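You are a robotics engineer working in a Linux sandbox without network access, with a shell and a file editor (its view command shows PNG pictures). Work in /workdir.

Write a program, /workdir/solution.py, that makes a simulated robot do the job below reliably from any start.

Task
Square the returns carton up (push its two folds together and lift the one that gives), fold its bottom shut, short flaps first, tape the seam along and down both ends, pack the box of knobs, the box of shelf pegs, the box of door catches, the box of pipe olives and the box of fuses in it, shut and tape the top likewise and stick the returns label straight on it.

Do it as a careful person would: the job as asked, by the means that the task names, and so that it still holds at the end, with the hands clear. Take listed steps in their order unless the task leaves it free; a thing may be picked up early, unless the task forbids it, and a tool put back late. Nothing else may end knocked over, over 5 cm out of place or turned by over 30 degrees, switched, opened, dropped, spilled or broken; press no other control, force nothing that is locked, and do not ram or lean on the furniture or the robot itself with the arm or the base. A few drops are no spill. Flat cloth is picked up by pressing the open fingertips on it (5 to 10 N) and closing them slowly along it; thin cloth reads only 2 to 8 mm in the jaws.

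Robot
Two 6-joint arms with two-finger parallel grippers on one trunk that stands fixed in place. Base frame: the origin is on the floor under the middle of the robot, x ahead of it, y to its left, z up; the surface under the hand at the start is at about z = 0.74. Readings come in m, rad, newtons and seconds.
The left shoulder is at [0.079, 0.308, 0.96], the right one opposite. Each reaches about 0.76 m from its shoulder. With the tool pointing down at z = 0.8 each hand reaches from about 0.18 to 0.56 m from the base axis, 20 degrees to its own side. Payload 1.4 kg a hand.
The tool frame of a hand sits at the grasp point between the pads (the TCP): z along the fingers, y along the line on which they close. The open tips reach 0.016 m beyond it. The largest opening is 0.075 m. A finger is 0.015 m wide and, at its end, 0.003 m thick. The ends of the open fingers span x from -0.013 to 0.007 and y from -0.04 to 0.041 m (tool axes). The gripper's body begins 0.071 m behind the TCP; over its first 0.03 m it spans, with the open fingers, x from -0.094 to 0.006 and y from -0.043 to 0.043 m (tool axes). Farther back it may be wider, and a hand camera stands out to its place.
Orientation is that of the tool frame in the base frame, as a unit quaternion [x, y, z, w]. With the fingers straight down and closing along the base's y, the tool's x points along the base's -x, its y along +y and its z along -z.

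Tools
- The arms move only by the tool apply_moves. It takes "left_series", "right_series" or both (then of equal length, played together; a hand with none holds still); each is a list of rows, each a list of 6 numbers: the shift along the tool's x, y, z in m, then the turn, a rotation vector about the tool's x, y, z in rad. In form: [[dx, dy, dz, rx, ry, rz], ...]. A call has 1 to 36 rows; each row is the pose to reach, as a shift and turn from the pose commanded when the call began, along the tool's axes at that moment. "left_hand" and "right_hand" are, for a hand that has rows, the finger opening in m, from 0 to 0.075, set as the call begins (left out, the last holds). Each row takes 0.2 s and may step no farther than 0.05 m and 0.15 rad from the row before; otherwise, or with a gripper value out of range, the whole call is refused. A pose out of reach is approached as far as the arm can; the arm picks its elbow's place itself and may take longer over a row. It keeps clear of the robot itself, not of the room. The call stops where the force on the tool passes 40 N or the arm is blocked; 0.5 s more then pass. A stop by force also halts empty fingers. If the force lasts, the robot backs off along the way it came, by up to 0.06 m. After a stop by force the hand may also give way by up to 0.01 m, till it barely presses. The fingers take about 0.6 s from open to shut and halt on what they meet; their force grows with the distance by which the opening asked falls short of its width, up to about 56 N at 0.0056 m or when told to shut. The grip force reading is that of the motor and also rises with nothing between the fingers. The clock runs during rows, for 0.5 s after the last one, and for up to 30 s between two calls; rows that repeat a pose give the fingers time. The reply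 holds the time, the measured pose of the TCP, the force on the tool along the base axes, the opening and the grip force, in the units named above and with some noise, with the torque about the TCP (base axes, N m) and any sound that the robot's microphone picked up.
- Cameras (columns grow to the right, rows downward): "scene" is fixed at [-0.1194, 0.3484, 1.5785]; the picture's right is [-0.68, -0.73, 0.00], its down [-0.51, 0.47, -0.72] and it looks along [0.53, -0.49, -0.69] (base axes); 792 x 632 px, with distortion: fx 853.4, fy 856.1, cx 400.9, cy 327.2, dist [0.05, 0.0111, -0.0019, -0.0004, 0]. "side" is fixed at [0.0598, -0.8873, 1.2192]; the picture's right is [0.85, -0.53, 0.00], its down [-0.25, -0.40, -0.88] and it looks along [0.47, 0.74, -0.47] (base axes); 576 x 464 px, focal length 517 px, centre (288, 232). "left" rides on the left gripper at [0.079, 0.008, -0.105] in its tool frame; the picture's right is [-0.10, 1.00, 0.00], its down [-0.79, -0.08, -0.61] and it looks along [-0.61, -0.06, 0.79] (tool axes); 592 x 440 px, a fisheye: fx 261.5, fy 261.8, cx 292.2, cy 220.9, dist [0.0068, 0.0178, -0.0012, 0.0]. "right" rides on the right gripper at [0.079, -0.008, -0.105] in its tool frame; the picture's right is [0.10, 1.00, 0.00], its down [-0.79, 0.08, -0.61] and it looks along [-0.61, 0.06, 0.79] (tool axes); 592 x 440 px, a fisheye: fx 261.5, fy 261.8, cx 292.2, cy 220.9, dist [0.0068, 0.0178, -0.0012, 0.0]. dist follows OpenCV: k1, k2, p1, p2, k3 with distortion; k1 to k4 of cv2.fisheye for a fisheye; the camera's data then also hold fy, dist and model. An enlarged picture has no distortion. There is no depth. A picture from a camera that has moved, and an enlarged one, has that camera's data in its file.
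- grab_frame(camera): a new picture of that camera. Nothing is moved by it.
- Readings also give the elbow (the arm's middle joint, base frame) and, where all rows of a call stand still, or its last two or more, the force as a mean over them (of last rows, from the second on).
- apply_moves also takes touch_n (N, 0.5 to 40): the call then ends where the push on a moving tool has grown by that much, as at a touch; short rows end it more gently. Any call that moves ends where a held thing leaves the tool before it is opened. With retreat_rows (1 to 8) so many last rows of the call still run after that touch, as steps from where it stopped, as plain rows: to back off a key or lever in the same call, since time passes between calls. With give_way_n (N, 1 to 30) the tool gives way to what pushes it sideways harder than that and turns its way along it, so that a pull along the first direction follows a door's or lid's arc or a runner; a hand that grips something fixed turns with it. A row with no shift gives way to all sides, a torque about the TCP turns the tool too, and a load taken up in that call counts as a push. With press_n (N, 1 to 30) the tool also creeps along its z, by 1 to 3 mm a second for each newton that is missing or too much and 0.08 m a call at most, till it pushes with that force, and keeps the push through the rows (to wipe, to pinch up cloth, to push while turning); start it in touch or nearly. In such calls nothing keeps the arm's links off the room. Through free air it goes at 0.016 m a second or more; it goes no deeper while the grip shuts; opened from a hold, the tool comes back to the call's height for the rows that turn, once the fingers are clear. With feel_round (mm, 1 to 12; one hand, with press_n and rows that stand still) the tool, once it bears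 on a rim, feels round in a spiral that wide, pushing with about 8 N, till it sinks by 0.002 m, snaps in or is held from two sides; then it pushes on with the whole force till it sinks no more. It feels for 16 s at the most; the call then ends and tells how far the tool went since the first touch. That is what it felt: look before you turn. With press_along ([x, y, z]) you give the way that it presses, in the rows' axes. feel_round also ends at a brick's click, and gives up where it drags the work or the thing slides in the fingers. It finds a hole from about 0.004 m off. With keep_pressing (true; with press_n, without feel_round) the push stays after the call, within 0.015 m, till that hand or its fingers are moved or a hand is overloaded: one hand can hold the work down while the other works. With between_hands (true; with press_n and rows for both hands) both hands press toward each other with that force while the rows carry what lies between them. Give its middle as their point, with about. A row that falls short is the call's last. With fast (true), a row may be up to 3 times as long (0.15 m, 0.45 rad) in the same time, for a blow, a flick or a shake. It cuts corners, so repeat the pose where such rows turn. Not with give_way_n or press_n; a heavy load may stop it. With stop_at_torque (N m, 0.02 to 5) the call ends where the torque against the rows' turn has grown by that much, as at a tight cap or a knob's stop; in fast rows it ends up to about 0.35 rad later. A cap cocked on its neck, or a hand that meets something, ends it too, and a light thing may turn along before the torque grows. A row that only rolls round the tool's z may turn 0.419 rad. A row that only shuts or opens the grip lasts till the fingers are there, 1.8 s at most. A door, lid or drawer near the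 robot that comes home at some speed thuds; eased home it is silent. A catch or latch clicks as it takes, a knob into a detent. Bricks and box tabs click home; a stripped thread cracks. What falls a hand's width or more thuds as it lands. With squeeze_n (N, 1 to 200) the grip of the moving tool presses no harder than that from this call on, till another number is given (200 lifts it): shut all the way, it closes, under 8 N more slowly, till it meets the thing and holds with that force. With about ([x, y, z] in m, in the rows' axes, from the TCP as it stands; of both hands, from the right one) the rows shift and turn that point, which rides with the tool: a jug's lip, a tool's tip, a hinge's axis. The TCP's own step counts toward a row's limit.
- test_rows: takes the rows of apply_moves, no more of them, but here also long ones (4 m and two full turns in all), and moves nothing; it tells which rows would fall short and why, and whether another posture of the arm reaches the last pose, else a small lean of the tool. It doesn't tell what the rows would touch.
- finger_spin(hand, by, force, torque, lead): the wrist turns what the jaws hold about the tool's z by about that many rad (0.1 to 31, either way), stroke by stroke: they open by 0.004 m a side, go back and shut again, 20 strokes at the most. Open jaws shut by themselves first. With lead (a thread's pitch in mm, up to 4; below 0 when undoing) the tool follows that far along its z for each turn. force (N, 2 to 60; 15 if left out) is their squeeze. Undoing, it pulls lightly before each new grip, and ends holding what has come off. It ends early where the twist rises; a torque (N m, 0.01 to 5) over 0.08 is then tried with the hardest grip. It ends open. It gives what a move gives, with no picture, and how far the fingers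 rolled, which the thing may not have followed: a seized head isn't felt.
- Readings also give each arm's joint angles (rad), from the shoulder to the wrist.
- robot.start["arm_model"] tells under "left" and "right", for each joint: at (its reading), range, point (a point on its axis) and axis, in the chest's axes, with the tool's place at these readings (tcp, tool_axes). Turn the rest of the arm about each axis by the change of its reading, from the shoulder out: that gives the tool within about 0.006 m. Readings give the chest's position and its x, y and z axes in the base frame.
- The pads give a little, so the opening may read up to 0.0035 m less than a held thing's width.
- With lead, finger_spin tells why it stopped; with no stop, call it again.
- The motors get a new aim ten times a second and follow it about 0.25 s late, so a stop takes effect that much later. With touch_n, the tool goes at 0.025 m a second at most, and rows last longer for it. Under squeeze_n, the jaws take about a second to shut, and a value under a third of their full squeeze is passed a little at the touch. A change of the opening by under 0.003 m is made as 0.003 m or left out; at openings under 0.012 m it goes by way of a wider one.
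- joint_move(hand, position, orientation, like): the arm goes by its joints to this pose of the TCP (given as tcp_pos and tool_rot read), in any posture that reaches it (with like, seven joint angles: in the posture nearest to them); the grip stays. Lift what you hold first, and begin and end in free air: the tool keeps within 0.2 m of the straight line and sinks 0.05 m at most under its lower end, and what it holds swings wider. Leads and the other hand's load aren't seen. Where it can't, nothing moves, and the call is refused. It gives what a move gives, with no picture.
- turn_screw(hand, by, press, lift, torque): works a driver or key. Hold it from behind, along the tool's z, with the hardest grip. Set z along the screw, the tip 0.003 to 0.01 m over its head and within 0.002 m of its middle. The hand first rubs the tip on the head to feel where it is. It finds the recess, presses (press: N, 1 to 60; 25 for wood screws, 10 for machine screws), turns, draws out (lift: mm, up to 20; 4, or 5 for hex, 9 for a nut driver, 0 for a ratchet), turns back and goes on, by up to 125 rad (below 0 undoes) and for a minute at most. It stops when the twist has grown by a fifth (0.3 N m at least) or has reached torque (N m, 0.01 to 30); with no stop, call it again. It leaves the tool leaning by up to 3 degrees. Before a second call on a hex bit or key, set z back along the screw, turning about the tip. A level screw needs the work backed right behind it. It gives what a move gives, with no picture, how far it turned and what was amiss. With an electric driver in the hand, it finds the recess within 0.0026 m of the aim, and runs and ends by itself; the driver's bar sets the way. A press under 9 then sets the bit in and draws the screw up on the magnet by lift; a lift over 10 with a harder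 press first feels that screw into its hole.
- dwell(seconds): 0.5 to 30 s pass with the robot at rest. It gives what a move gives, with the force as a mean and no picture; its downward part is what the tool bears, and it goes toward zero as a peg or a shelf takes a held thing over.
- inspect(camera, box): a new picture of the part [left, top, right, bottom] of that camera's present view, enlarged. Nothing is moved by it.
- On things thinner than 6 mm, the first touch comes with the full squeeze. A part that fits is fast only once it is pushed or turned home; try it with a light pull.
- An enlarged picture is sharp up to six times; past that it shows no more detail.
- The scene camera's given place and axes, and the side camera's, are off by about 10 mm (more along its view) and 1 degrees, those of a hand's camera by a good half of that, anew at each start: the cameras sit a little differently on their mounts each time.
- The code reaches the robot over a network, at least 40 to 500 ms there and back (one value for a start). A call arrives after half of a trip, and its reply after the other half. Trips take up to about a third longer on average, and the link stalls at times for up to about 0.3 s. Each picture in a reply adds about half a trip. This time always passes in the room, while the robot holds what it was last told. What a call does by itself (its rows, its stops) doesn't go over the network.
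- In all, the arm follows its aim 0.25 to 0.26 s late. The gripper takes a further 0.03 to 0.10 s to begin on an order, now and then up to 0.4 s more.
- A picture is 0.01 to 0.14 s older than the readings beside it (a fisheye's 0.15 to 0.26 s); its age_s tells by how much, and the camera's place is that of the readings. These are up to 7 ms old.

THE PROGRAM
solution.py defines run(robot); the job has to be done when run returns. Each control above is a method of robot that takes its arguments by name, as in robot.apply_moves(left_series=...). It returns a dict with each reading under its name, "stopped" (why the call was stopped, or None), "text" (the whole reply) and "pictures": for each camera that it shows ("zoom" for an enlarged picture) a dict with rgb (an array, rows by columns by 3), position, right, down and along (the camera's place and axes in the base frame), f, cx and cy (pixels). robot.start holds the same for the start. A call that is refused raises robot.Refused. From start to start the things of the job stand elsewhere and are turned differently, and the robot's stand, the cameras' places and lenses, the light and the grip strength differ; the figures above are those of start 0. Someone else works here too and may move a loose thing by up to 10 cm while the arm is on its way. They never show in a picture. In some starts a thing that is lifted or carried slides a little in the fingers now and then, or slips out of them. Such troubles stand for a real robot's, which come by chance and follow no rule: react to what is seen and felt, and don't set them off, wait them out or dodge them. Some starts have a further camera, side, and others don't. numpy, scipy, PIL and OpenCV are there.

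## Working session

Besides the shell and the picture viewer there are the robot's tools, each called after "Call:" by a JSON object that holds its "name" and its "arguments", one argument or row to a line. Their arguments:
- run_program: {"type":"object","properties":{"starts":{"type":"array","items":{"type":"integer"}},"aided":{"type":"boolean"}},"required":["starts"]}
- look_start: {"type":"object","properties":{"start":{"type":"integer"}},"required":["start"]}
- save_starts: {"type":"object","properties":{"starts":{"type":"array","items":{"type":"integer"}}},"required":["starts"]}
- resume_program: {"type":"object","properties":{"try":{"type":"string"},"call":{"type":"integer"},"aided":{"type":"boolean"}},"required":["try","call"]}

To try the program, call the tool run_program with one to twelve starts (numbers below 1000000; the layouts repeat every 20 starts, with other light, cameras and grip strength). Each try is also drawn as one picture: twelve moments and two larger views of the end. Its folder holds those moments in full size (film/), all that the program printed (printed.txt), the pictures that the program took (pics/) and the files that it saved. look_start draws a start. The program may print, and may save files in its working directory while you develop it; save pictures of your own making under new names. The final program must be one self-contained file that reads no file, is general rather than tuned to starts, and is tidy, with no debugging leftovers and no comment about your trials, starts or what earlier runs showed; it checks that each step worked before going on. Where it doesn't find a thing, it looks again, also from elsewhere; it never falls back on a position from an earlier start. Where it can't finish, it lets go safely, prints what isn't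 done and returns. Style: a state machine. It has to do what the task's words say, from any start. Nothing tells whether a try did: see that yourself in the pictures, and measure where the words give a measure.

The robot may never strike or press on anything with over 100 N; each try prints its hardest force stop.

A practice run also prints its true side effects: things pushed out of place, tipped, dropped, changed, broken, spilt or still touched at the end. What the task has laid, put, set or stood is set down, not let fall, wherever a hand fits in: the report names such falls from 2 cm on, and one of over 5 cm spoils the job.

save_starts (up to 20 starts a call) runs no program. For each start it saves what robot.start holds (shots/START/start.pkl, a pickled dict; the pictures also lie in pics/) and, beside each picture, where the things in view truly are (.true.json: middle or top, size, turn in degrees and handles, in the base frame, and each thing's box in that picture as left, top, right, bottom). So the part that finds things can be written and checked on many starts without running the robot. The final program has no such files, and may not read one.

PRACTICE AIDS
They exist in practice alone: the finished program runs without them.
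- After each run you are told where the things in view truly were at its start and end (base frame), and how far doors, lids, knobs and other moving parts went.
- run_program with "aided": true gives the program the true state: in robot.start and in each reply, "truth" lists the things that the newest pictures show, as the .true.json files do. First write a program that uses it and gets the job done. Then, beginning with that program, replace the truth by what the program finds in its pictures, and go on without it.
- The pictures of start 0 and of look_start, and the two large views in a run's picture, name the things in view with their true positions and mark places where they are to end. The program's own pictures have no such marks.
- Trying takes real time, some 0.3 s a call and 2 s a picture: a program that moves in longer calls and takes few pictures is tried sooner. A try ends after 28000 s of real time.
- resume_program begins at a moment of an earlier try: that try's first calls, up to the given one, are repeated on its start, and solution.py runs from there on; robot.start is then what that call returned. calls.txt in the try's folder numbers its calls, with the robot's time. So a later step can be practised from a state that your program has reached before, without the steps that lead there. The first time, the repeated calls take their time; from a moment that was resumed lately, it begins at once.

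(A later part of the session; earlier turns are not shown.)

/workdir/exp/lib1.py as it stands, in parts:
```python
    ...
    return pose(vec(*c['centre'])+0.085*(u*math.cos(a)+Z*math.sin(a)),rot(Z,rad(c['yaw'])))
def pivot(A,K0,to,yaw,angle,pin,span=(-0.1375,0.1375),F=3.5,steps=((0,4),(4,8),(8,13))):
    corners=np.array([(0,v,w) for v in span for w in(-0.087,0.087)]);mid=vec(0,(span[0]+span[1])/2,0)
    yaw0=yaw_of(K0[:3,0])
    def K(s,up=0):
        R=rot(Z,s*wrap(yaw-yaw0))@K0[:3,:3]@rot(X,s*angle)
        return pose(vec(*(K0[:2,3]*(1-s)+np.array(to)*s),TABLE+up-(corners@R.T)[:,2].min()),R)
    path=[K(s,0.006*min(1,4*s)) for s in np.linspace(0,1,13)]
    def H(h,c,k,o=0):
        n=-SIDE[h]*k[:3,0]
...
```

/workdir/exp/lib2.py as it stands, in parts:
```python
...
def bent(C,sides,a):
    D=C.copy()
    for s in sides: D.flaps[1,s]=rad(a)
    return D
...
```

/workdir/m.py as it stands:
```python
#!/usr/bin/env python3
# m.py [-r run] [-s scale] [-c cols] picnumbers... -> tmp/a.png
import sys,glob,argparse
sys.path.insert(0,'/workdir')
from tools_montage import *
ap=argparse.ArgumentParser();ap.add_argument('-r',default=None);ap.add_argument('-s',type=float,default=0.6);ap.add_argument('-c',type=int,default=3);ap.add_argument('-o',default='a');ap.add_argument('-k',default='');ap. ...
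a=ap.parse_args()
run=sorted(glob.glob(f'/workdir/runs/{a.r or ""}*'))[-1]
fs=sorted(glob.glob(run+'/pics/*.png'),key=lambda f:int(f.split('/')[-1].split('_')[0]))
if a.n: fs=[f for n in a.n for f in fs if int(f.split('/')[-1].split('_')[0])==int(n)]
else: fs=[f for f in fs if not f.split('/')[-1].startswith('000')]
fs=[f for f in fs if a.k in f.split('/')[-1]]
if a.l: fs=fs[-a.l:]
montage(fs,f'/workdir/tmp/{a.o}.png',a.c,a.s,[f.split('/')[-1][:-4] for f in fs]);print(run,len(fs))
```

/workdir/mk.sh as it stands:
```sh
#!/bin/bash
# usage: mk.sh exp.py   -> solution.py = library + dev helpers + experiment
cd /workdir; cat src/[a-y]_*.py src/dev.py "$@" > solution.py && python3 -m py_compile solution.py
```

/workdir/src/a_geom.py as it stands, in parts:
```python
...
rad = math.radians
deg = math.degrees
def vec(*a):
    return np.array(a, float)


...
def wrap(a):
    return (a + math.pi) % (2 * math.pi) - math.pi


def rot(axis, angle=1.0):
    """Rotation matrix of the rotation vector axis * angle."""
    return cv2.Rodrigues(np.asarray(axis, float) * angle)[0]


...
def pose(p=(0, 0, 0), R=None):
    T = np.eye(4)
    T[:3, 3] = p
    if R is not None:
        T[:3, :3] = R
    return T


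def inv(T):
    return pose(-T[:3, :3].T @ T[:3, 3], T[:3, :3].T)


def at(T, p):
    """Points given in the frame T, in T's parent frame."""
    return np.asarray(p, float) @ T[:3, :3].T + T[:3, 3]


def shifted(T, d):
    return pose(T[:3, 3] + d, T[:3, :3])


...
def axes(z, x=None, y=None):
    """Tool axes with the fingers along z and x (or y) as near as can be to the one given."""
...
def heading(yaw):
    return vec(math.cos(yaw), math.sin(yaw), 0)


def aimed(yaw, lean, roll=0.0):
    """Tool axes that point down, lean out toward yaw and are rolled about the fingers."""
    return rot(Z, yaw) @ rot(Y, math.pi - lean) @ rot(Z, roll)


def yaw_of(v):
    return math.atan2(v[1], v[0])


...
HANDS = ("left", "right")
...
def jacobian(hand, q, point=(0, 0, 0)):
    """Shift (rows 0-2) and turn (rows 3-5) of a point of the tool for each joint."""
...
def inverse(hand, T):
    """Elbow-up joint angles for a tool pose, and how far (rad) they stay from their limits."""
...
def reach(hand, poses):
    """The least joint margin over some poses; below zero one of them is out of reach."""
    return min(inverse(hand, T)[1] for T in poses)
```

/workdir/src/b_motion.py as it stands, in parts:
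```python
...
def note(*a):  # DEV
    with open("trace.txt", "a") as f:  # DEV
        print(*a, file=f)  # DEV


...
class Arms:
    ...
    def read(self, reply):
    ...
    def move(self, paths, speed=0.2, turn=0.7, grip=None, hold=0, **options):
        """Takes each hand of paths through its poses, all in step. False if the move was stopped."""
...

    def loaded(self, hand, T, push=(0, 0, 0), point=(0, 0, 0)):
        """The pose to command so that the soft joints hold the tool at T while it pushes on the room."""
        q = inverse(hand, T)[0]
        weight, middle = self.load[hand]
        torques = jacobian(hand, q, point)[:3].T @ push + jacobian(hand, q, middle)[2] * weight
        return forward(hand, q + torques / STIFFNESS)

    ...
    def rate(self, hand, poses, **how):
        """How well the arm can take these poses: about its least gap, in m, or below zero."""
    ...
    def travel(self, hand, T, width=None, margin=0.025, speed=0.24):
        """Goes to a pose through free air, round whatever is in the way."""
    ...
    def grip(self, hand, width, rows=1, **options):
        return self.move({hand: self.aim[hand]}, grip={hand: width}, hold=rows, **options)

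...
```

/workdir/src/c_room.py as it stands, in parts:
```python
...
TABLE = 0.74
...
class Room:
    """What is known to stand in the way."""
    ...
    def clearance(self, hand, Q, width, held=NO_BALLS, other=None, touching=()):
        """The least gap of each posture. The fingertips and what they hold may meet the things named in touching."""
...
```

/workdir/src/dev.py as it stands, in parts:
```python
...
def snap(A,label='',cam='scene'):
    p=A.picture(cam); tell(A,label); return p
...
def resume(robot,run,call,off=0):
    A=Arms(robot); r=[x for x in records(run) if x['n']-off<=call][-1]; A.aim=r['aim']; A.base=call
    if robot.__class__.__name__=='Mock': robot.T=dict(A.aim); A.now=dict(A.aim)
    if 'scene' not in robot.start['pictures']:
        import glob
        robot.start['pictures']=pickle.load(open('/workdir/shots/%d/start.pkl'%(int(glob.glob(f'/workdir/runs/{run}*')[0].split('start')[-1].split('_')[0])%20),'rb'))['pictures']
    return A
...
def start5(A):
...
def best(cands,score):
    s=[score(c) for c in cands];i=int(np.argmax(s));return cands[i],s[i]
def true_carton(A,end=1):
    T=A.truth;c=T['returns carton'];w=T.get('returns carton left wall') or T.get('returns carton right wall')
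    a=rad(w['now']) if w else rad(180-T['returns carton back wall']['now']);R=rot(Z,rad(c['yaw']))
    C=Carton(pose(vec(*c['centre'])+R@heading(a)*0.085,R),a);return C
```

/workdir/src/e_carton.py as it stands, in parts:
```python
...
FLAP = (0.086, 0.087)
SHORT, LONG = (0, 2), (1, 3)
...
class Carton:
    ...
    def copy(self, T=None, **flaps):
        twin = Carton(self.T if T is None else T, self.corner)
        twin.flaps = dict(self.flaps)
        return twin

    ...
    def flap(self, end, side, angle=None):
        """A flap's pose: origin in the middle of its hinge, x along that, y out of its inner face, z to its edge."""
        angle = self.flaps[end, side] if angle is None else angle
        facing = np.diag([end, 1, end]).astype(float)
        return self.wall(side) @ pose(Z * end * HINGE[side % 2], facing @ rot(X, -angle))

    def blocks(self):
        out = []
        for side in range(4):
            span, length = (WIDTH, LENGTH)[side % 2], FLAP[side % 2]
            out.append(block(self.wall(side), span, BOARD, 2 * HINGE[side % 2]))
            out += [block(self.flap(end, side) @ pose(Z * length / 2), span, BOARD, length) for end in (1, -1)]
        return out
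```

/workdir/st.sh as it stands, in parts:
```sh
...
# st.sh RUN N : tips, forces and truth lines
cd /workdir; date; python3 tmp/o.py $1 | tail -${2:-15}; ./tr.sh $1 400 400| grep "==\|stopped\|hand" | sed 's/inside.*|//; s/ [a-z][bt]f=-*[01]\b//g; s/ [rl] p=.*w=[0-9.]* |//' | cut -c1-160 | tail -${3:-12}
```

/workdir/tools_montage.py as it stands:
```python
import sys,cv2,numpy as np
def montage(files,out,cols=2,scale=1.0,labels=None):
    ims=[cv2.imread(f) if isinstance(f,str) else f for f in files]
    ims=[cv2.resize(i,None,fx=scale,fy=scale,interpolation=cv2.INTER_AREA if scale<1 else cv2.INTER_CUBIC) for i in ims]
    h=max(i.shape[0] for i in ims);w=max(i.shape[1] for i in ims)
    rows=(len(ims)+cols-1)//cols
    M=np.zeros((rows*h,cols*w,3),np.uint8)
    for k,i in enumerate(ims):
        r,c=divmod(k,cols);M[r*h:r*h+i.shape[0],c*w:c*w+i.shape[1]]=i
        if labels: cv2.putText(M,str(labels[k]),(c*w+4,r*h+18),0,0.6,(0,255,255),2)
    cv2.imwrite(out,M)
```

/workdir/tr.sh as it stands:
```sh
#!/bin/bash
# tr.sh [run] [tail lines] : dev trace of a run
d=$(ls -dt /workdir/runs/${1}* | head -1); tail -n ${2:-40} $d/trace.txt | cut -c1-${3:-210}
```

View /workdir/tmp/a.png

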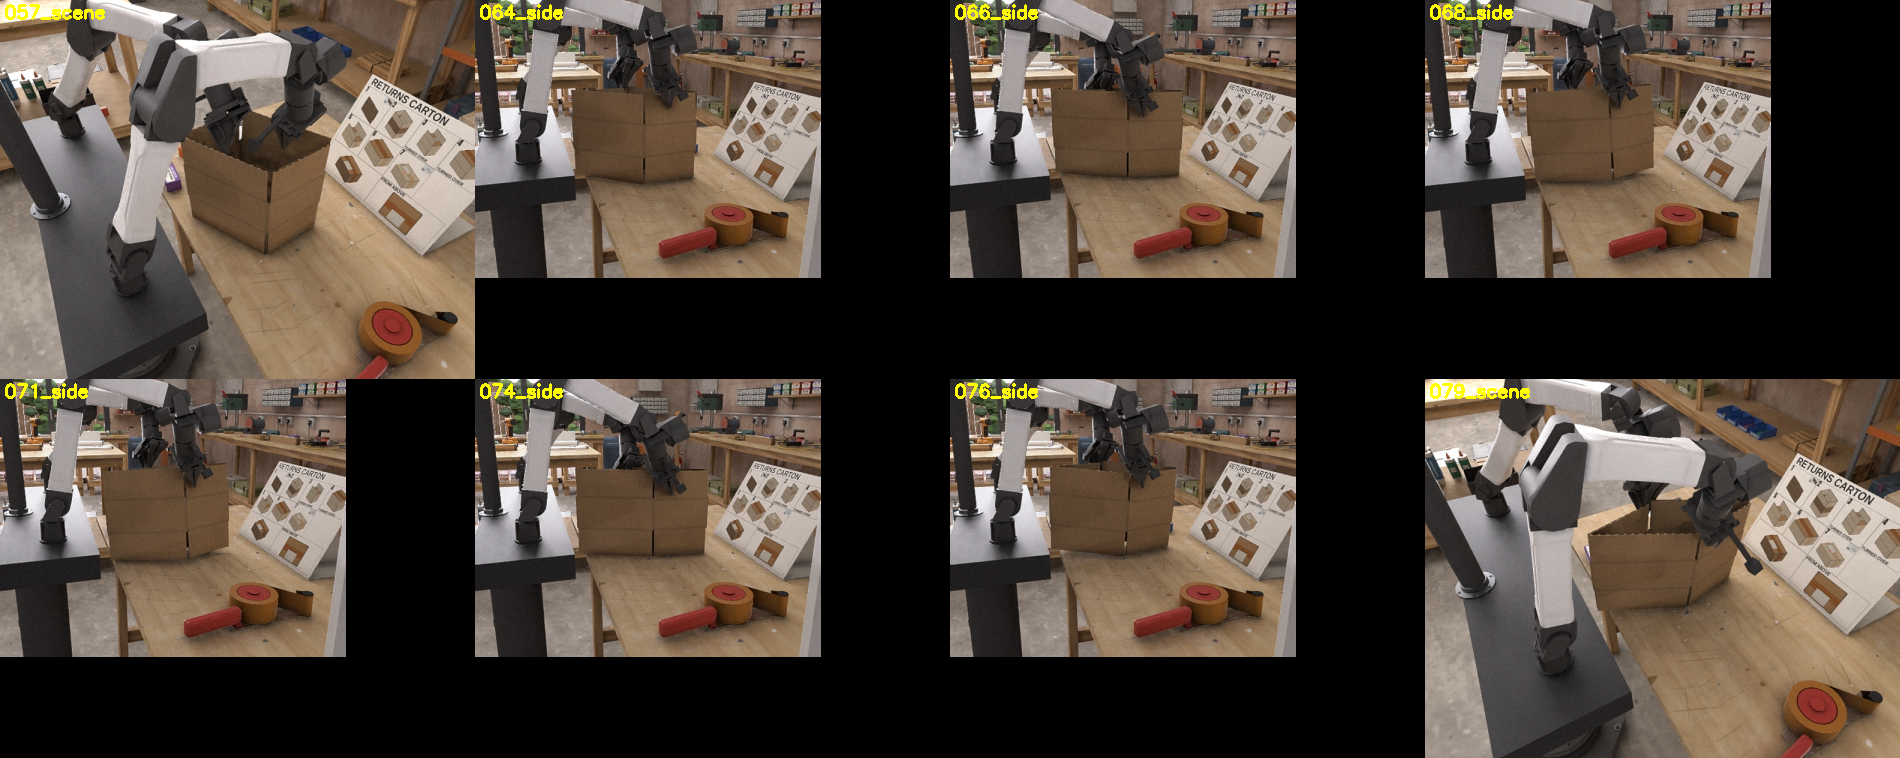

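```bash
cd /workdir
python3 - <<'E'
s=open('src/b_motion.py').read()
s=s.replace("def loaded(self, hand, T, push=(0, 0, 0), point=(0, 0, 0)):","def loaded(self, hand, T, push=(0, 0, 0), point=(0, 0, 0), twist=(0, 0, 0)):")
s=s.replace("torques = jacobian(hand, q, point)[:3].T @ push + jacobian","torques = jacobian(hand, q, point).T @ np.concatenate([push, twist]) + jacobian")
open('src/b_motion.py','w').write(s)
E
cat >> exp/lib2.py <<'E'
def pinch_pose(C,side,a,g,k,along=0.0,back=0.0,end=1):
    z=vec(math.sin(g),0,-math.cos(g))
    return C.flap(end,side,rad(a))@pose(vec(along,0,FLAP[side%2]-0.012)-back*z,axes(z,y=k*Y))
def plan_bend(A,C,side,angles,hands=HANDS,other=True):
    def sc(c):
        h,g,k,al=c;r=[]
        T=[pinch_pose(C,side,a,g,k,al) for a in angles]
        if reach(h,T)<0.05: return reach(h,T)-1
        for a,t in zip(angles,T):
            b=bent(C,[side],a).blocks();del b[3*side+1]
            A.room.things['carton']=b;r.append(A.rate(h,[t],width=0.02,other=other))
        return min(min(r),0.02)-0.004*abs(g)-0.05*abs(al)
    c,s=best([(h,rad(g),k,al) for h in hands for g in range(-50,51,10) for k in(1,-1) for al in (0,-0.03,0.03)],sc)
    note('== bend',side,c[0],round(deg(c[1])),c[2:],round(s,3));A.room.things['carton']=C.blocks()
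    return c
def bend(A,C,side,angles,c,down=4,M=0.3,cam='side',rest=0):
    h,g,k,al=c;a0=deg(C.flaps[1,side])
    A.travel(h,pinch_pose(C,side,a0,g,k,al,0.045),0.05)
    A.move({h:pinch_pose(C,side,a0,g,k,al)},speed=0.08)
    A.grip(h,0,3,squeeze_n=40)
    last=a0
    for a in angles:
        way=np.sign(a-last);axis=-C.flap(1,side)[:3,0]
        A.move({h:[A.loaded(h,pinch_pose(C,side,b,g,k,al),-Z*down,twist=axis*way*M) for b in np.linspace(last,a,2+int(abs(a-last)/5))[1:]]},speed=0.05,turn=0.45);snap(A,f'bent {a}',cam);last=a
    A.move({h:pinch_pose(C,side,rest,g,k,al)},grip={h:0.06},speed=0.05)
    A.move({h:pinch_pose(C,side,rest,g,k,al,0.05)},speed=0.1);snap(A,'let go',cam)
    C.flaps[1,side]=rad(rest);A.room.things['carton']=C.blocks()
HOME={'left':pose((0.3,0.3,0.98),aimed(0,0.3)),'right':pose((0.28,-0.52,0.98),aimed(-0.7,0.3))}
def retrue(A,C):
    if A.robot.__class__.__name__!='Mock':
        D=true_carton(A);C.T,C.corner=D.T,D.corner
    A.room.things['carton']=C.blocks()
E
cat > exp/e17.py <<'E'
def run(robot):
    A=resume(robot,'020',33); start5(A)
    C=Carton(pose((0.411,-0.188,0.876),rot(Z,rad(-87))),rad(80.5));C.flaps[1,1]=rad(6)
    A.room.things['carton']=C.blocks()
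    A.travel('right',HOME['right'])
    c=plan_bend(A,C,1,(6,-20));bend(A,C,1,(-18,),c,rest=-4,M=0.4);retrue(A,C)
    A.travel(c[0],HOME[c[0]])
    c=plan_bend(A,C,0,(0,30,55));bend(A,C,0,(15,35,55),c,rest=35);retrue(A,C)
    A.travel(c[0],HOME[c[0]])
    c=plan_bend(A,C,2,(0,30,60));bend(A,C,2,(30,60),c,rest=40);retrue(A,C)
    A.travel(c[0],HOME[c[0]]);snap(A,'end','scene')
E
./mk.sh exp/lib1.py exp/lib2.py exp/e17.py && time python3 mock.py 5 | tail; cat tmp/mock/trace.txt | cut -c1-70 | grep -v "carton \[" | head -40
```

```text
!!!!!! REACH call 5 {'right': (-0.56, 6, array([-0.04,  1.26,  0.25,  2.1 , -0.78,  1.47]))}
!!!!!! REACH call 7 {'right': (-0.3, 0, array([-0.04,  1.04,  0.64,  1.84, -0.8 ,  1.45]))}
!!!!!! REACH call 8 {'right': (-0.36, 2, array([-0.13,  0.98,  0.55,  1.89, -0.84,  1.29]))}
!!!!!! REACH call 10 {'right': (-0.3, 0, array([-0.19,  0.89,  0.63,  1.83, -0.81,  1.2 ]))}
!!!!!! REACH call 24 {'right': (-0.18, 11, array([0.58, 0.71, 0.58, 1.72, 0.11, 0.69]))}
!!!!!! REACH call 25 {'right': (-0.08, 0, array([0.58, 0.66, 0.73, 1.62, 0.11, 0.68]))}
sim time 48.89999999999999 calls 35
    [33] t=4.5 r p=[ 0.28 -0.52  0.98] e=[-0.  0. -0.] a=[ 0. -0. -0.]
== bend 1 right 50 (-1, 0.03) -1.85
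    [34] t=7.8 r p=[ 0.485 -0.203  1.03 ] e=[ 0. -0. -0.] a=[ 0. -0.  
    [35] t=9.1 r p=[ 0.486 -0.168  1.001] e=[ 0. -0. -0.] a=[ 0. -0.  
    [36] t=10.4 r p=[ 0.486 -0.168  1.001] e=[ 0. -0. -0.] a=[ 0. -0. 
    [37] t=12.5 r p=[ 0.501 -0.171  0.973] e=[ 0. -0.  0.] a=[ 0. -0. 
    [39] t=13.8 r p=[ 0.499 -0.167  1.001] e=[ 0. -0. -0.] a=[ 0. -0. 
    [40] t=15.1 r p=[ 0.503 -0.206  1.033] e=[ 0. -0. -0.] a=[ 0. -0. 
    [42] t=18.2 r p=[ 0.28 -0.52  0.98] e=[ 0. -0. -0.] a=[ 0. -0.  0.
== bend 0 right 50 (1, 0) -0.007
    [43] t=20.3 r p=[ 0.383 -0.304  1.026] e=[ 0. -0. -0.] a=[ 0. -0. 
    [44] t=21.6 r p=[ 0.417 -0.308  0.997] e=[ 0. -0. -0.] a=[ 0. -0. 
    [45] t=22.9 r p=[ 0.417 -0.308  0.997] e=[ 0. -0. -0.] a=[ 0. -0. 
    [46] t=24.8 r p=[ 0.403 -0.293  0.973] e=[ 0. -0. -0.] a=[ 0. -0. 
    [48] t=26.3 r p=[ 0.41  -0.269  0.966] e=[ 0. -0. -0.] a=[ 0. -0. 
    [50] t=27.8 r p=[ 0.417 -0.25   0.95 ] e=[ 0. -0. -0.] a=[ 0. -0. 
    [52] t=29.3 r p=[ 0.422 -0.266  0.984] e=[ 0. -0. -0.] a=[ 0. -0. 
    [53] t=30.6 r p=[ 0.386 -0.243  1.01 ] e=[ 0. -0. -0.] a=[ 0. -0. 
    [55] t=33.3 r p=[ 0.28 -0.52  0.98] e=[ 0. -0. -0.] a=[ 0. -0.  0.
== bend 2 right -10 (-1, 0) -0.005
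    [56] t=36.4 r p=[ 0.397 -0.067  1.041] e=[ 0. -0. -0.] a=[ 0. -0. 
    [57] t=37.7 r p=[ 0.405 -0.068  0.997] e=[ 0. -0. -0.] a=[ 0. -0. 
    [58] t=39.0 r p=[ 0.405 -0.068  0.997] e=[ 0. -0. -0.] a=[ 0. -0. 
    [59] t=40.9 r p=[ 0.397 -0.107  0.976] e=[ 0. -0. -0.] a=[ 0. -0. 
    [61] t=42.8 r p=[ 0.394 -0.134  0.947] e=[ 0. -0. -0.] a=[ 0. -0. 
    [63] t=44.3 r p=[ 0.399 -0.115  0.98 ] e=[ 0. -0. -0.] a=[-0. -0. 
    [64] t=45.6 r p=[ 0.387 -0.146  1.017] e=[ 0. -0. -0.] a=[-0. -0. 
    [66] t=48.9 r p=[ 0.28 -0.52  0.98] e=[ 0. -0. -0.] a=[ 0. -0.  0.
real	0m2.626s
user	0m2.488s
sys	0m0.175s
```

```bash
cd /workdir && cat lib.py && cat > tmp/f1.py <<'E'
import sys; sys.path.insert(0,'/workdir')
from lib import *
exec(open('/workdir/exp/lib2.py').read())
room=Room()
def rate(h,T,blocks):
    f=[inverse(h,t) for t in T]; sp=min(m for _,m in f)
    if sp<0.06: return -1
    r=1
    for (q,_),b in zip(f,blocks):
        room.things['c']=b; r=min(r,room.clearance(h,q[None],0.01)[0])
    return r
zc=float(sys.argv[1]); top=float(sys.argv[2])
for yaw in (-110,-90,-70,-50,-30):
  print('yaw',yaw,' cell: for side 0(right short) 2(left short) 1(far long) 3(near long): best hand/clearance mm')
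  for x in (0.36,0.42,0.48):
    line=f' x={x}'
    for y in (-0.05,-0.12,-0.2,-0.28):
        C=Carton(pose((x,y,zc),rot(Z,rad(yaw))));line+=' |'
        for side in (0,2,1,3):
            D=C if side in SHORT else bent(C,SHORT,85)
            ang=(0,top/2,top);B=[]
            for a in ang:
                b=bent(D,[side],a).blocks();del b[3*side+1];B.append(b)
            res=[(rate(h,[pinch_pose(C,side,0,rad(g),k,al,0.03)]+[pinch_pose(C,side,a,rad(g),k,al) for a in ang],B[:1]+B),h) for h in HANDS for g in range(-60,61,15) for k in(1,-1) for al in (-0.04,0,0.04)]
            s,h=max(res); line+=' '+(f'{h[0]}{s*1000:3.0f}' if s>-0.5 else '  - ')
    print(line)
E
python3 tmp/f1.py 0.876 45
```

```text
import glob
for _f in sorted(glob.glob('/workdir/src/[a-y]_*.py')): exec(compile(open(_f).read(),_f,'exec'))
yaw -110  cell: for side 0(right short) 2(left short) 1(far long) 3(near long): best hand/clearance mm
 x=0.36 | l -3 l  5 l 16 r 12 | l -3 r  5 r 28 r 12 | r  5 r 13 r 29 r 12 | r 13 r 13 r 24   - 
 x=0.42 | l -3 l  5 r 12 r 12 | l -3 l -3 r 29 r 12 | r  5 r  5 r 29 r 11 | r 13 r 13 r 24   - 
 x=0.48 | l -3 l -3 r 12 r 12 | r -3 l -3 r 29 r 11 | r  5 r -3 r 28 r 11 | r  5 r  5 r 11   - 
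yaw -90  cell: for side 0(right short) 2(left short) 1(far long) 3(near long): best hand/clearance mm
 x=0.36 | l -3 r  5 r 29 r 13 | r  5 r 13 r 29 l 12 | r 13 r 13 r 24 l 11 | r 13 r 13   -  l 11
 x=0.42 | r  5 r -3 r 28 r 11 | r  5 r  5 r 19 l 11 | r 13 r 13   -  l 11 | r 13 r 13   -    - 
 x=0.48 | r -3 r -3 r -2   -  | r  5 r  5 r -5   -  | r 13 r  5   -    -  | r 13 r 13   -    - 
yaw -70  cell: for side 0(right short) 2(left short) 1(far long) 3(near long): best hand/clearance mm
 x=0.36 | r 13 r 13 r 16 l 12 | r 13 r 13 l 12 l 12 | r 13 r 13 l 12 l 12 | r 13 r 13 r 24 l 12
 x=0.42 | r 13 r  5 l 12 l 12 | r 13 r 13 l 12 l 12 | r 13 r 13 l 11 l 12 | r 13 r 13 r 16 l 11
 x=0.48 | r  5 r  5 l 12 l 12 | r 13 r  5 l 11 l 12 | r 13 r 13 l 11 l 11 | r  5 r 13   -    - 
yaw -50  cell: for side 0(right short) 2(left short) 1(far long) 3(near long): best hand/clearance mm
 x=0.36 | r 13 r 13 l 12 l 12 | r 13 r 13 l 12 l 12 | r 13 r 13 r 24 l 12 | r 13 r  5 r 29 l 11
 x=0.42 | r 13 r 13 l 12 l 12 | r 13 r 13 l 12 l 12 | r 13 r 13 r 24 l 12 | r  5 r  5 r 29 l 11
 x=0.48 | r  5 r  5 l 12 l 12 | r  5 r 13 l 12 l 12 | r  5 r  5 r 16 l 11 | r -3 r  5 r 29 r 13
yaw -30  cell: for side 0(right short) 2(left short) 1(far long) 3(near long): best hand/clearance mm
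 x=0.36 | r 13 r 13 r 16 l 12 | r 13 r  5 r 29 l 12 | r  5 r  5 r 29 r 13 | r  8 r -7 r 28 r 12
 x=0.42 | r  5 r  5 l 12 l 12 | r  5 r  5 r 29 l 12 | r  5 r -3 r 29 r 12 | r -3 r -3 r 12 r 12
 x=0.48 | r -3 r  5 l 12 l 12 | r -3 r -3 r 28 l 12 | r -3 r -3 r 12 r 12 | r -3 r -3 r 12 r 12
```

```bash
cd /workdir && python3 - <<'E'
s=open('exp/lib1.py').read()
s=s[:s.index('def pivot(')]
open('exp/lib1.py','w').write(s)
s=open('exp/lib2.py').read()
s+='''def corners_of(C):
    return np.array([at(T,h*(i,j,k)) for T,h in C.blocks() for i in(-1,1) for j in (-1,1) for k in (-1,1)])
def stand_up(A,C,to,yaw,cam='side'):
    local=at(inv(C.T),corners_of(C));yaw0=yaw_of(C.T[:3,0]);p0=C.T[:2,3]
    def K(t,up):
        s=min(1,t/80);R=rot(Z,yaw0+s*wrap(yaw-yaw0))@rot(X,rad(90-t))
        return pose(vec(*(p0+s*(np.array(to)-p0)),TABLE+up-(local@R.T)[:,2].min()),R)
    path=[K(t,np.interp(t,[0,15,75,94],[0,0.012,0.015,0.012])) for t in np.linspace(0,94,16)]+[shifted(K(94,0),-0.003*Z)]
    def H(c,k,back=0,a=0): return pinch_pose(C.copy(k),1,a,*c[1:],back=back)
    def sc(c):
        ks=path[::3]+path[-1:];T=[H(c,k) for k in ks];e=[H(c,path[0],0.05,-8),H(c,path[-1],0.04)];r=[]
        if reach(c[0],T+e)<0.05: return reach(c[0],T+e)-1
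        for k,t in zip(ks+[path[0],path[-1]],T+e):
            b=C.copy(k).blocks();del b[4];A.room.things['carton']=b;r.append(A.rate(c[0],[t],other=None,width=0.03))
        return min(min(r),0.02)-0.004*abs(c[1])-0.05*abs(c[3])
    c,s=best([(h,rad(g),k,al) for h in HANDS for g in range(-60,61,10) for k in (1,-1) for al in(0,-0.04,0.04)],sc);note('== stand',c[0],deg(c[1]),c[2:],s)
    h=c[0];A.room.things['carton']=C.blocks()
    A.travel(h,H(c,path[0],0.05,-8),0.05)
    A.move({h:H(c,path[0],0,-5)},speed=0.08)
    A.grip(h,0,3,squeeze_n=40);snap(A,'pinched',cam)
    A.load[h]=(1.1,at(inv(H(c,C.T)),C.T[:3,3]))
    A.move({h:[A.loaded(h,H(c,k)) for k in path[1:9]]},speed=0.1,turn=0.5);snap(A,'half',cam)
    A.move({h:[A.loaded(h,H(c,k)) for k in path[9:-1]]},speed=0.1,turn=0.5);snap(A,'over',cam)
    A.load[h]=(0,vec(0,0,0))
    A.move({h:A.loaded(h,H(c,path[-1]),-Z*2)},speed=0.04);snap(A,'down',cam)
    A.grip(h,0.04,2);A.move({h:H(c,path[-1],0.04)},speed=0.1);snap(A,'stood',cam)
    C.T=K(90,0);A.room.things['carton']=C.blocks();return h
'''
open('exp/lib2.py','w').write(s)
E
cat > exp/e17.py <<'E'
def run(robot):
    A=resume(robot,'017',18); start5(A)
    C=Carton(pose((0.431,-0.187,0.827),rot(Z,rad(-89))@rot(X,rad(90))),rad(86))
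    A.room.things['carton']=C.blocks()
    A.travel('right',HOME['right'])
    h=stand_up(A,C,(0.42,-0.2),rad(-60));retrue(A,C)
    A.travel(h,HOME[h])
    c=plan_bend(A,C,0,(0,25,45));bend(A,C,0,(12,25,45),c,rest=30);retrue(A,C)
    c=plan_bend(A,C,2,(0,30,55));bend(A,C,2,(55,),c,rest=40);retrue(A,C)
    A.travel(c[0],HOME[c[0]]);snap(A,'end','scene')
E
./mk.sh exp/lib1.py exp/lib2.py exp/e17.py && time python3 mock.py 5 | tail; cat tmp/mock/trace.txt | cut -c1-70 | grep -v "carton \[" | head -40
```

```text
!!!!!! REACH call 35 {'right': (-0.0, 2, array([ 0.09,  0.5 ,  1.19,  1.54, -0.71, -0.33]))}
!!!!!! REACH call 37 {'right': (0.01, 0, array([ 0.11,  0.4 ,  1.17,  1.52, -0.66, -0.31]))}
sim time 51.59999999999999 calls 38
    [18] t=2.1 r p=[ 0.28 -0.52  0.98] e=[ 0. -0.  0.] a=[0. 0. 0.] F=
== stand left -59.99999999999999 (-1, 0) -0.018855411268736424
    [19] t=6.8 l p=[ 0.251 -0.121  0.963] e=[ 0. -0.  0.] a=[-0.  0. -
    [20] t=7.9 l p=[ 0.281 -0.152  0.925] e=[ 0. -0.  0.] a=[-0. -0.  
    [21] t=9.4 l p=[ 0.306 -0.195  0.918] e=[0. 0. 0.] a=[-0. -0.  0.]
    [22] t=10.7 l p=[ 0.306 -0.195  0.918] e=[0. 0. 0.] a=[-0. -0.  0.
    [24] t=14.8 l p=[ 0.413 -0.207  1.078] e=[0. 0. 0.] a=[-0. -0.  0.
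    [26] t=18.3 l p=[ 0.504 -0.161  1.025] e=[0. 0. 0.] a=[-0. -0.  0.
    [28] t=20.2 l p=[ 0.499 -0.153  0.979] e=[0. 0. 0.] a=[-0. -0.  0.
    [30] t=21.3 l p=[ 0.499 -0.153  0.979] e=[0. 0. 0.] a=[-0. -0.  0.
    [31] t=22.6 l p=[ 0.488 -0.128  1.019] e=[ 0. -0.  0.] a=[-0. -0. 
    [33] t=25.5 l p=[0.3  0.3  0.98] e=[ 0. -0.  0.] a=[-0. -0.  0.] F
== bend 0 right 20 (1, -0.03) 0.014
    [34] t=28.0 r p=[ 0.439 -0.324  1.041] e=[ 0. -0.  0.] a=[0. 0. 0.
    [35] t=29.3 r p=[ 0.453 -0.317  0.999] e=[ 0. -0.  0.] a=[0. 0. 0.
    [36] t=30.6 r p=[ 0.453 -0.317  0.999] e=[ 0. -0.  0.] a=[0. 0. 0.
    [37] t=32.1 r p=[ 0.441 -0.306  0.986] e=[ 0. -0.  0.] a=[ 0.  0. 
    [39] t=33.4 r p=[ 0.432 -0.291  0.98 ] e=[ 0. -0.  0.] a=[0. 0. 0.
    [41] t=34.9 r p=[ 0.423 -0.271  0.964] e=[-0. -0.  0.] a=[ 0.  0. 
    [43] t=36.4 r p=[ 0.437 -0.284  0.989] e=[-0. -0.  0.] a=[ 0.  0. 
    [44] t=37.7 r p=[ 0.411 -0.27   1.029] e=[-0. -0.  0.] a=[ 0.  0. 
== bend 2 right -10 (-1, 0) -0.001
    [46] t=39.6 r p=[ 0.353 -0.1    1.043] e=[-0. -0.  0.] a=[0. 0. 0.
    [47] t=40.9 r p=[ 0.36  -0.096  0.999] e=[-0. -0.  0.] a=[0. 0. 0.
    [48] t=42.2 r p=[ 0.36  -0.096  0.999] e=[-0. -0.  0.] a=[0. 0. 0.
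    [49] t=45.3 r p=[ 0.388 -0.153  0.955] e=[-0. -0.  0.] a=[ 0.  0. 
    [51] t=46.8 r p=[ 0.381 -0.139  0.981] e=[-0.  0.  0.] a=[-0.  0. 
    [52] t=48.1 r p=[ 0.387 -0.171  1.019] e=[-0.  0.  0.] a=[-0.  0. 
    [54] t=51.6 r p=[ 0.28 -0.52  0.98] e=[-0.  0.  0.] a=[-0. -0.  0.
real	0m2.868s
user	0m2.882s
sys	0m0.119s
```

```bash
cd /workdir && python3 - <<'E'
s=open('exp/lib2.py').read()
s=s.replace("        return min(min(r),0.02)-0.004*abs(c[1])-0.05*abs(c[3])","        if A.robot.__class__.__name__=='Mock': print(c[0],round(deg(c[1])),c[2:],(np.array(r)*1000).round())\n        return min(min(r),0.02)-0.004*abs(c[1])-0.05*abs(c[3])")
s=s.replace("        if reach(h,T)<0.05: return reach(h,T)-1\n","        if reach(h,T)<0.15: return reach(h,T)-1\n")
open('exp/lib2.py','w').write(s)
E
./mk.sh exp/lib1.py exp/lib2.py exp/e17.py && time python3 mock.py 5 | tail -40
```

```text
left -60 (-1, 0) [-15.  -7.  -7.  -7.  -7.  -7.  -7.  12.  30.]
left -50 (-1, 0.04) [-17.  32.  32.  32.  32.  32.  32.   8.  41.]
sim time 50.999999999999986 calls 38
real	0m1.757s
user	0m1.826s
sys	0m0.095s
```

```bash
cd /workdir && python3 - <<'E'
s=open('exp/lib2.py').read()
s=s[:s.index('def stand_up(')]
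s+='''def stand_up(A,C,to,yaw,cam='side',lo=28,hi=70):
    far=-corners_of(C.copy(np.eye(4)))[:,2].min()
    E=vec(0,-0.087,-far);yaw0=yaw_of(C.T[:3,0]);E0=at(C.T,E);E0[2]=TABLE
    E1=vec(*to,TABLE)-0.087*heading(yaw+math.pi/2)
    def K(t):
        s=np.interp(t,[lo,hi],[0,1]);R=rot(Z,yaw0+s*wrap(yaw-yaw0))@rot(X,rad(90-t))
        return pose(E0+s*(E1-E0)-R@E+Z*np.interp(s,[0,0.2,0.8,1],[0,0.015,0.015,0]),R)
    def H(c,t,back=0):
        R=pinch_pose(C.copy(K(np.clip(t,lo,hi))),1,0,*c[1:])[:3,:3]
        return pose(pinch_pose(C.copy(K(t)),1,0,*c[1:])[:3,3]-back*R[:,2],R)
    checks=[(0,0.05),(0,0),(lo,0),((lo+hi)/2,0),(hi,0),(90,0),(90,0.04)]
    def sc(c):
        T=[H(c,*k) for k in checks];r=[]
        if reach(c[0],T)<0.08: return reach(c[0],T)-1
        for k,t in zip(checks,T):
            b=C.copy(K(k[0])).blocks();del b[4];A.room.things['carton']=b;r.append(A.rate(c[0],[t],other=None,width=0.04))
        return min(min(r),0.02)-0.004*abs(c[1])-0.05*abs(c[3])
    c,s=best([(h,rad(g),k,al) for h in HANDS for g in range(-60,61,10) for k in (1,-1) for al in(0,-0.03,0.03)],sc);note('== stand',c[0],deg(c[1]),c[2:],s)
    h=c[0];A.room.things['carton']=C.blocks()
    A.travel(h,H(c,0,0.05),0.06)
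    A.move({h:H(c,0)},speed=0.08)
    A.move({h:H(c,3)},grip={h:0.022},speed=0.03)
    A.move({h:[H(c,t) for t in np.linspace(3,lo,6)]},grip={h:0},squeeze_n=10,speed=0.06);snap(A,'lifted',cam)
    A.grip(h,0,2,squeeze_n=40)
    A.load[h]=(1.1,at(inv(H(c,lo)),K(lo)[:3,3]))
    A.move({h:[A.loaded(h,H(c,t)) for t in np.linspace(lo,hi,11)[1:-1]]},speed=0.1,turn=0.5);snap(A,'over',cam)
    A.load[h]=(0,vec(0,0,0))
    A.move({h:H(c,hi)},speed=0.04);snap(A,'down',cam)
    A.move({h:[H(c,t) for t in np.linspace(hi,90,6)]},grip={h:0.024},speed=0.06);snap(A,'laid',cam)
    A.move({h:H(c,90,0.04)},grip={h:0.06},speed=0.06);snap(A,'stood',cam)
    C.T=K(90);A.room.things['carton']=C.blocks();return h
'''
open('exp/lib2.py','w').write(s)
E
./mk.sh exp/lib1.py exp/lib2.py exp/e17.py && time python3 mock.py 5 | tail -40;  cat tmp/mock/trace.txt | cut -c1-70 | grep -v "carton \[" | grep ==
```

```text
sim time 53.89999999999998 calls 39
== stand right -10.0 (1, 0) 0.019301868299202267
== bend 0 right 20 (1, -0.03) 0.014
== bend 2 right -20 (-1, 0.03) -0.005
real	0m2.509s
user	0m2.550s
sys	0m0.098s
```

```bash
cd /workdir && sed -i 's/(0,30,55));bend(A,C,2,(55,),c,rest=40)/(0,25,45));bend(A,C,2,(45,),c,rest=30)/' exp/e17.py && ./mk.sh exp/lib1.py exp/lib2.py exp/e17.py && python3 mock.py 5 | tail -4;  grep "== [bs][et][na][dn]" tmp/mock/trace.txt | cut -c1-70
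```

```text
sim time 53.699999999999974 calls 39
== stand right -10.0 (1, 0) 0.019301868299202267
== bend 0 right 20 (1, -0.03) 0.014
== bend 2 right -10 (-1, 0.03) 0.018
```

Call:
{"name": "resume_program", "arguments": {
  "try": "017_start5",
  "call": 18,
  "aided": true
}}

```text
start 5: the program ran to its end; ended at 108 s after 39 calls; force stops 0; side effects: none; picture: runs/024_start5/film.png
truly, at the start (base frame, m): returns carton middle [0.425, -0.195, 0.742], turned -90.0 degrees; box of knobs middle [0.269, 0.078, 0.758], turned -95.0 degrees; returns carton inside top [0.38, -0.195, 0.828], turned -90.0 degrees; box of shelf pegs middle [0.381, 0.075, 0.755], turned -163.0 degrees; box of door catches middle [0.388, 0.18, 0.757], turned 10.0 degrees; box of pipe olives middle [0.635, -0.014, 0.756], turned 130.0 degrees; box of fuses middle [0.55, -0.007, 0.754], turned 2.0 degrees; returns label middle [0.53, 0.105, 0.815], turned -90.0 degrees; returns carton left bottom flap middle [0.335, -0.16, 0.749], turned to 0.0 degrees (shut 90.0, open 0.0); returns carton front bottom flap middle [0.331, -0.195, 0.742], turned to 0.0 degrees (shut 90.0, open 0.0); returns carton left wall middle [0.425, -0.16, 0.749], turned to 2.0 degrees (shut 90.0, open 0.0); returns carton back bottom flap middle [0.331, -0.365, 0.752], turned to 0.0 degrees (shut 90.0, open 0.0); returns carton right bottom flap middle [0.335, -0.4, 0.745], turned to -0.0 degrees (shut 90.0, open 0.0); returns carton back wall middle [0.425, -0.365, 0.752], turned to 178.0 degrees (shut 90.0, open 0.0); returns carton left top flap middle [0.515, -0.16, 0.749], turned to 0.0 degrees (shut 90.0, open 0.0); returns carton front top flap middle [0.519, -0.195,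 0.742], turned to 0.0 degrees (shut 90.0, open 0.0)
truly, at the end (base frame, m): returns carton middle [0.323, -0.245, 0.876], turned -52.0 degrees; box of knobs middle [0.269, 0.078, 0.758], turned -95.0 degrees; returns carton inside top [0.391, -0.191, 0.921], turned -52.0 degrees; box of shelf pegs middle [0.381, 0.075, 0.755], turned -163.0 degrees; box of door catches middle [0.388, 0.18, 0.757], turned 10.0 degrees; box of pipe olives middle [0.635, -0.014, 0.756], turned 130.0 degrees; box of fuses middle [0.55, -0.007, 0.754], turned 2.0 degrees; returns label middle [0.53, 0.105, 0.815], turned -90.0 degrees; label feeder middle [0.556, 0.105, 0.777], turned -90.0 degrees; returns carton left wall middle [0.321, -0.101, 0.876], turned to 85.2 degrees (shut 90.0, open 0.0); returns carton left bottom flap middle [0.329, -0.114, 0.964], turned to 20.7 degrees (shut 90.0, open 0.0); returns carton left top flap middle [0.321, -0.101, 0.787], turned to 0.0 degrees (shut 90.0, open 0.0); returns carton back wall middle [0.468, -0.149, 0.876], turned to 94.8 degrees (shut 90.0, open 0.0); returns carton back bottom flap middle [0.469, -0.148, 0.97], turned to -1.2 degrees (shut 90.0, open 0.0); returns carton back top flap middle [0.467, -0.15, 0.783], turned to 2.0 degrees (shut 90.0, open 0.0); returns carton front bottom flap middle [0.322, -0.246, 0.97], turned to -1.4 degrees (shut 90.0, open 0.0)
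truly, parts that move: returns carton left bottom flap turns from 90 (shut) to 0 (open) degrees: 0 at the start, 0 to 45.6 on the way, 20.7 at the end; returns carton front bottom flap turns from 90 (shut) to 0 (open) degrees: 0 at the start, -1.8 to 0.3 on the way, -1.4 at the end; returns carton left wall turns from 90 (shut) to 0 (open) degrees: 2 at the start, 2 to 86 on the way, 85.2 at the end; returns carton back bottom flap turns from 90 (shut) to 0 (open) degrees: 0 at the start, -3.8 to 0 on the way, -1.2 at the end; returns carton right bottom flap turns from 90 (shut) to 0 (open) degrees: -0 at the start, -2.5 to 43.4 on the way, 19.4 at the end; returns carton back wall turns from 90 (shut) to 0 (open) degrees: 178 at the start, 94 to 178 on the way, 94.8 at the end; returns carton left top flap turns from 90 (shut) to 0 (open) degrees: 0 at the start, 0 to 0 on the way, 0 at the end; returns carton front top flap turns from 90 (shut) to 0 (open) degrees: 0 at the start, 0 to 0 on the way, 0 at the end
```

```bash
cd /workdir && ./tr.sh 024 60 150 | sed 's/inside.*|//'; ./m.py -r 024 -s 0.55 -l 12 -c 4
```

```text
    [19] t=44.4 r p=[ 0.281 -0.519  0.979] e=[ 1.  1. -1.] a=[0.2 0.6 0.5] F=[ 1. -0.  1.] w=0.0
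== stand right -10.0 (1, 0) 0.019301868299202267
    [20] t=50.3 r p=[ 0.261 -0.186  0.935] e=[-1.  1. -0.] a=[ 1.1  0.3 -0.4] F=[-0.  1.  1.] w=60.5
    [21] t=51.8 r p=[ 0.305 -0.193  0.915] e=[-1.  2.  3.] a=[ 0.5 -0.8 -0. ] F=[-1. -0.  1.] w=60.5
    [22] t=53.1 r p=[ 0.314 -0.197  0.926] e=[-1. -2.  1.] a=[ 0.2 -1.1 -0.9] F=[ 0. -0. -1.] w=20.7
    [23] t=57.2 r p=[ 0.415 -0.192  1.017] e=[-2.  1.  1.] a=[ 1.4 -0.9 -0.4] F=[-2. -2. -1.] w=3.1
== lifted [24] carton [0.442, -0.177, 0.801] yaw -87.0 tilt 26  bbf=-3 bw=96 lbf=0 lw=84 rbf=-0 rw=84 fbf=0
    [25] t=58.9 r p=[ 0.415 -0.192  1.017] e=[-2.  1.  2.] a=[ 1.3 -1.  -0.5] F=[-1. -0. -0.] w=2.7
    [26] t=61.7 r p=[ 0.414 -0.222  1.057] e=[-2. -1. -5.] a=[-0.1  0.6 -0.5] F=[-1. -2. -1.] w=2.7
== over [27] carton [0.299, -0.261, 0.88] yaw -61.0 tilt 67  bbf=-2 bw=96 rbf=-0 lbf=0 rw=84 fbf=0 ltf=0
    [28] t=63.4 r p=[ 0.408 -0.216  1.044] e=[-1. -3. -2.] a=[ 0.3  0.1 -0.5] F=[-3. -1. -4.] w=2.7
== down [29] carton [0.282, -0.267, 0.877] yaw -58.0 tilt 72  bbf=-2 bw=96 rbf=-0 lbf=0 rw=84 fbf=0 lw=84
    [30] t=67.3 r p=[ 0.492 -0.167  1.003] e=[-4. -4.  0.] a=[ 0.1  0.3 -0. ] F=[-2. -2.  0.] w=23.8
== laid [31] carton [0.302, -0.245, 0.922] yaw -61.0 tilt 107  bbf=-0 bw=97 rbf=-0 lbf=0 fbf=0 rw=83 lw=83
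    [32] t=69.2 r p=[ 0.482 -0.164  1.031] e=[ 1. -0. -9.] a=[-0.3  1.1  0.2] F=[-1.  1. -1.] w=59.7
== stood [33] carton [0.325, -0.258, 0.876] yaw -52.0 tilt 90  bbf=-0 bw=97 rbf=-0 lbf=0 fbf=0 rw=83 lw=83
    [34] t=74.3 r p=[ 0.301 -0.513  1.017] e=[ 2.  2. -3.] a=[0.1 0.6 0.5] F=[ 1. -0.  1.] w=59.7
    [35] t=75.5 r p=[ 0.279 -0.521  0.985] e=[-1. -1.  5.] a=[-0.7 -0.8 -0.1] F=[ 0. -1.  1.] w=59.7
== bend 0 right 10 (1, -0.03) 0.014
    [36] t=78.5 r p=[ 0.446 -0.338  1.049] e=[  6. -10.   7.] a=[ 1.2 -4.7 -3.4] F=[-3.  1. -3.] w=50.3 | right hand out of reach, approached as far a
    [37] t=80.2 r p=[ 0.434 -0.324  0.997] e=[-12.   0.  -0.] a=[ 0.4  2.  -0.1] F=[-3. -0. -1.] w=50.3
    [38] t=82.9 r p=[ 0.435 -0.325  0.997] e=[-11.  -0.  -0.] a=[0.  1.9 0.2] F=[-1. -0.  0.] w=2.7
    [39] t=84.3 r p=[ 0.431 -0.312  0.997] e=[-7.  1. 10.] a=[1.4 0.4 0.2] F=[ 2. -0.  6.] w=2.7
== bent 12 [40] carton [0.323, -0.254, 0.877] yaw -50.0 tilt 90  rbf=9 fbf=0 rw=84 bbf=-0 bw=96 lw=84 rtf=-0
    [41] t=86.1 r p=[ 0.422 -0.297  0.993] e=[-4.  1. 12.] a=[ 1.3 -0.8  0.1] F=[-1. -0.  7.] w=2.7
== bent 25 [42] carton [0.324, -0.254, 0.877] yaw -50.0 tilt 90  rbf=22 fbf=0 rw=85 bbf=-0 bw=95 lw=85 rtf=-0
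    [43] t=88.2 r p=[ 0.412 -0.276  0.979] e=[-3.  3. 14.] a=[ 0.9 -2.  -0.1] F=[-1.  1.  6.] w=2.7
== bent 45 [44] carton [0.329, -0.254, 0.879] yaw -50.0 tilt 91  rbf=43 fbf=0 rw=86 bbf=-1 bw=94 lbf=0 rtf=-0
    [45] t=89.8 r p=[ 0.414 -0.292  0.985] e=[-13.   1.  -2.] a=[-0.5  1.9  0.5] F=[-3. -1. -2.] w=59.7
    [46] t=91.3 r p=[ 0.396 -0.276  1.021] e=[-11.  -1.  -9.] a=[-0.1  3.7  0.8] F=[ 0. -1. -0.] w=59.7
== let go [47] carton [0.323, -0.248, 0.876] yaw -50.0 tilt 90  rbf=19 fbf=0 bbf=-1 rw=85 lbf=0 lw=85 bw=95
== bend 2 right -20 (-1, 0) 0.012
    [48] t=93.8 r p=[ 0.296 -0.117  1.048] e=[-7. -1.  9.] a=[0.9 1.5 0.7] F=[-1. -1. -1.] w=50.3
    [49] t=95.1 r p=[ 0.303 -0.108  1.005] e=[-12.  -1.   8.] a=[0.5 2.1 0.8] F=[2. 0. 1.] w=50.3
    [50] t=97.7 r p=[ 0.303 -0.108  1.003] e=[-13.  -1.   6.] a=[0.4 2.4 0.2] F=[ 0. -0.  1.] w=2.7
    [51] t=100.7 r p=[ 0.332 -0.152  0.976] e=[-12.   1.  10.] a=[0.5 1.  0.3] F=[-3. -2.  3.] w=2.7
== bent 45 [52] carton [0.323, -0.244, 0.876] yaw -52.0 tilt 90  lbf=46 fbf=-2 lw=85 bbf=-1 bw=95 rbf=19 ltf=0
    [53] t=102.4 r p=[ 0.327 -0.137  0.99 ] e=[-10.   0.   3.] a=[0.5 2.9 0.3] F=[ 2. -0.  0.] w=59.7
    [54] t=103.7 r p=[ 0.324 -0.166  1.025] e=[-13.   0.  -3.] a=[-0.2  3.6  0.4] F=[-2. -0. -2.] w=59.7
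== let go [55] carton [0.323, -0.245, 0.876] yaw -52.0 tilt 90  lbf=21 fbf=-1 bbf=-1 lw=85 rbf=19 bw=95 ltf=0
    [56] t=107.5 r p=[ 0.272 -0.52   0.989] e=[-8. -0.  9.] a=[-0.1  1.9  1.5] F=[1. 0. 0.] w=59.7
== end [57] carton [0.323, -0.245, 0.876] yaw -52.0 tilt 90  lw=85 lbf=21 ltf=0 bw=95 bbf=-1 btf=2 fbf=-1
/workdir/runs/024_start5 12
```

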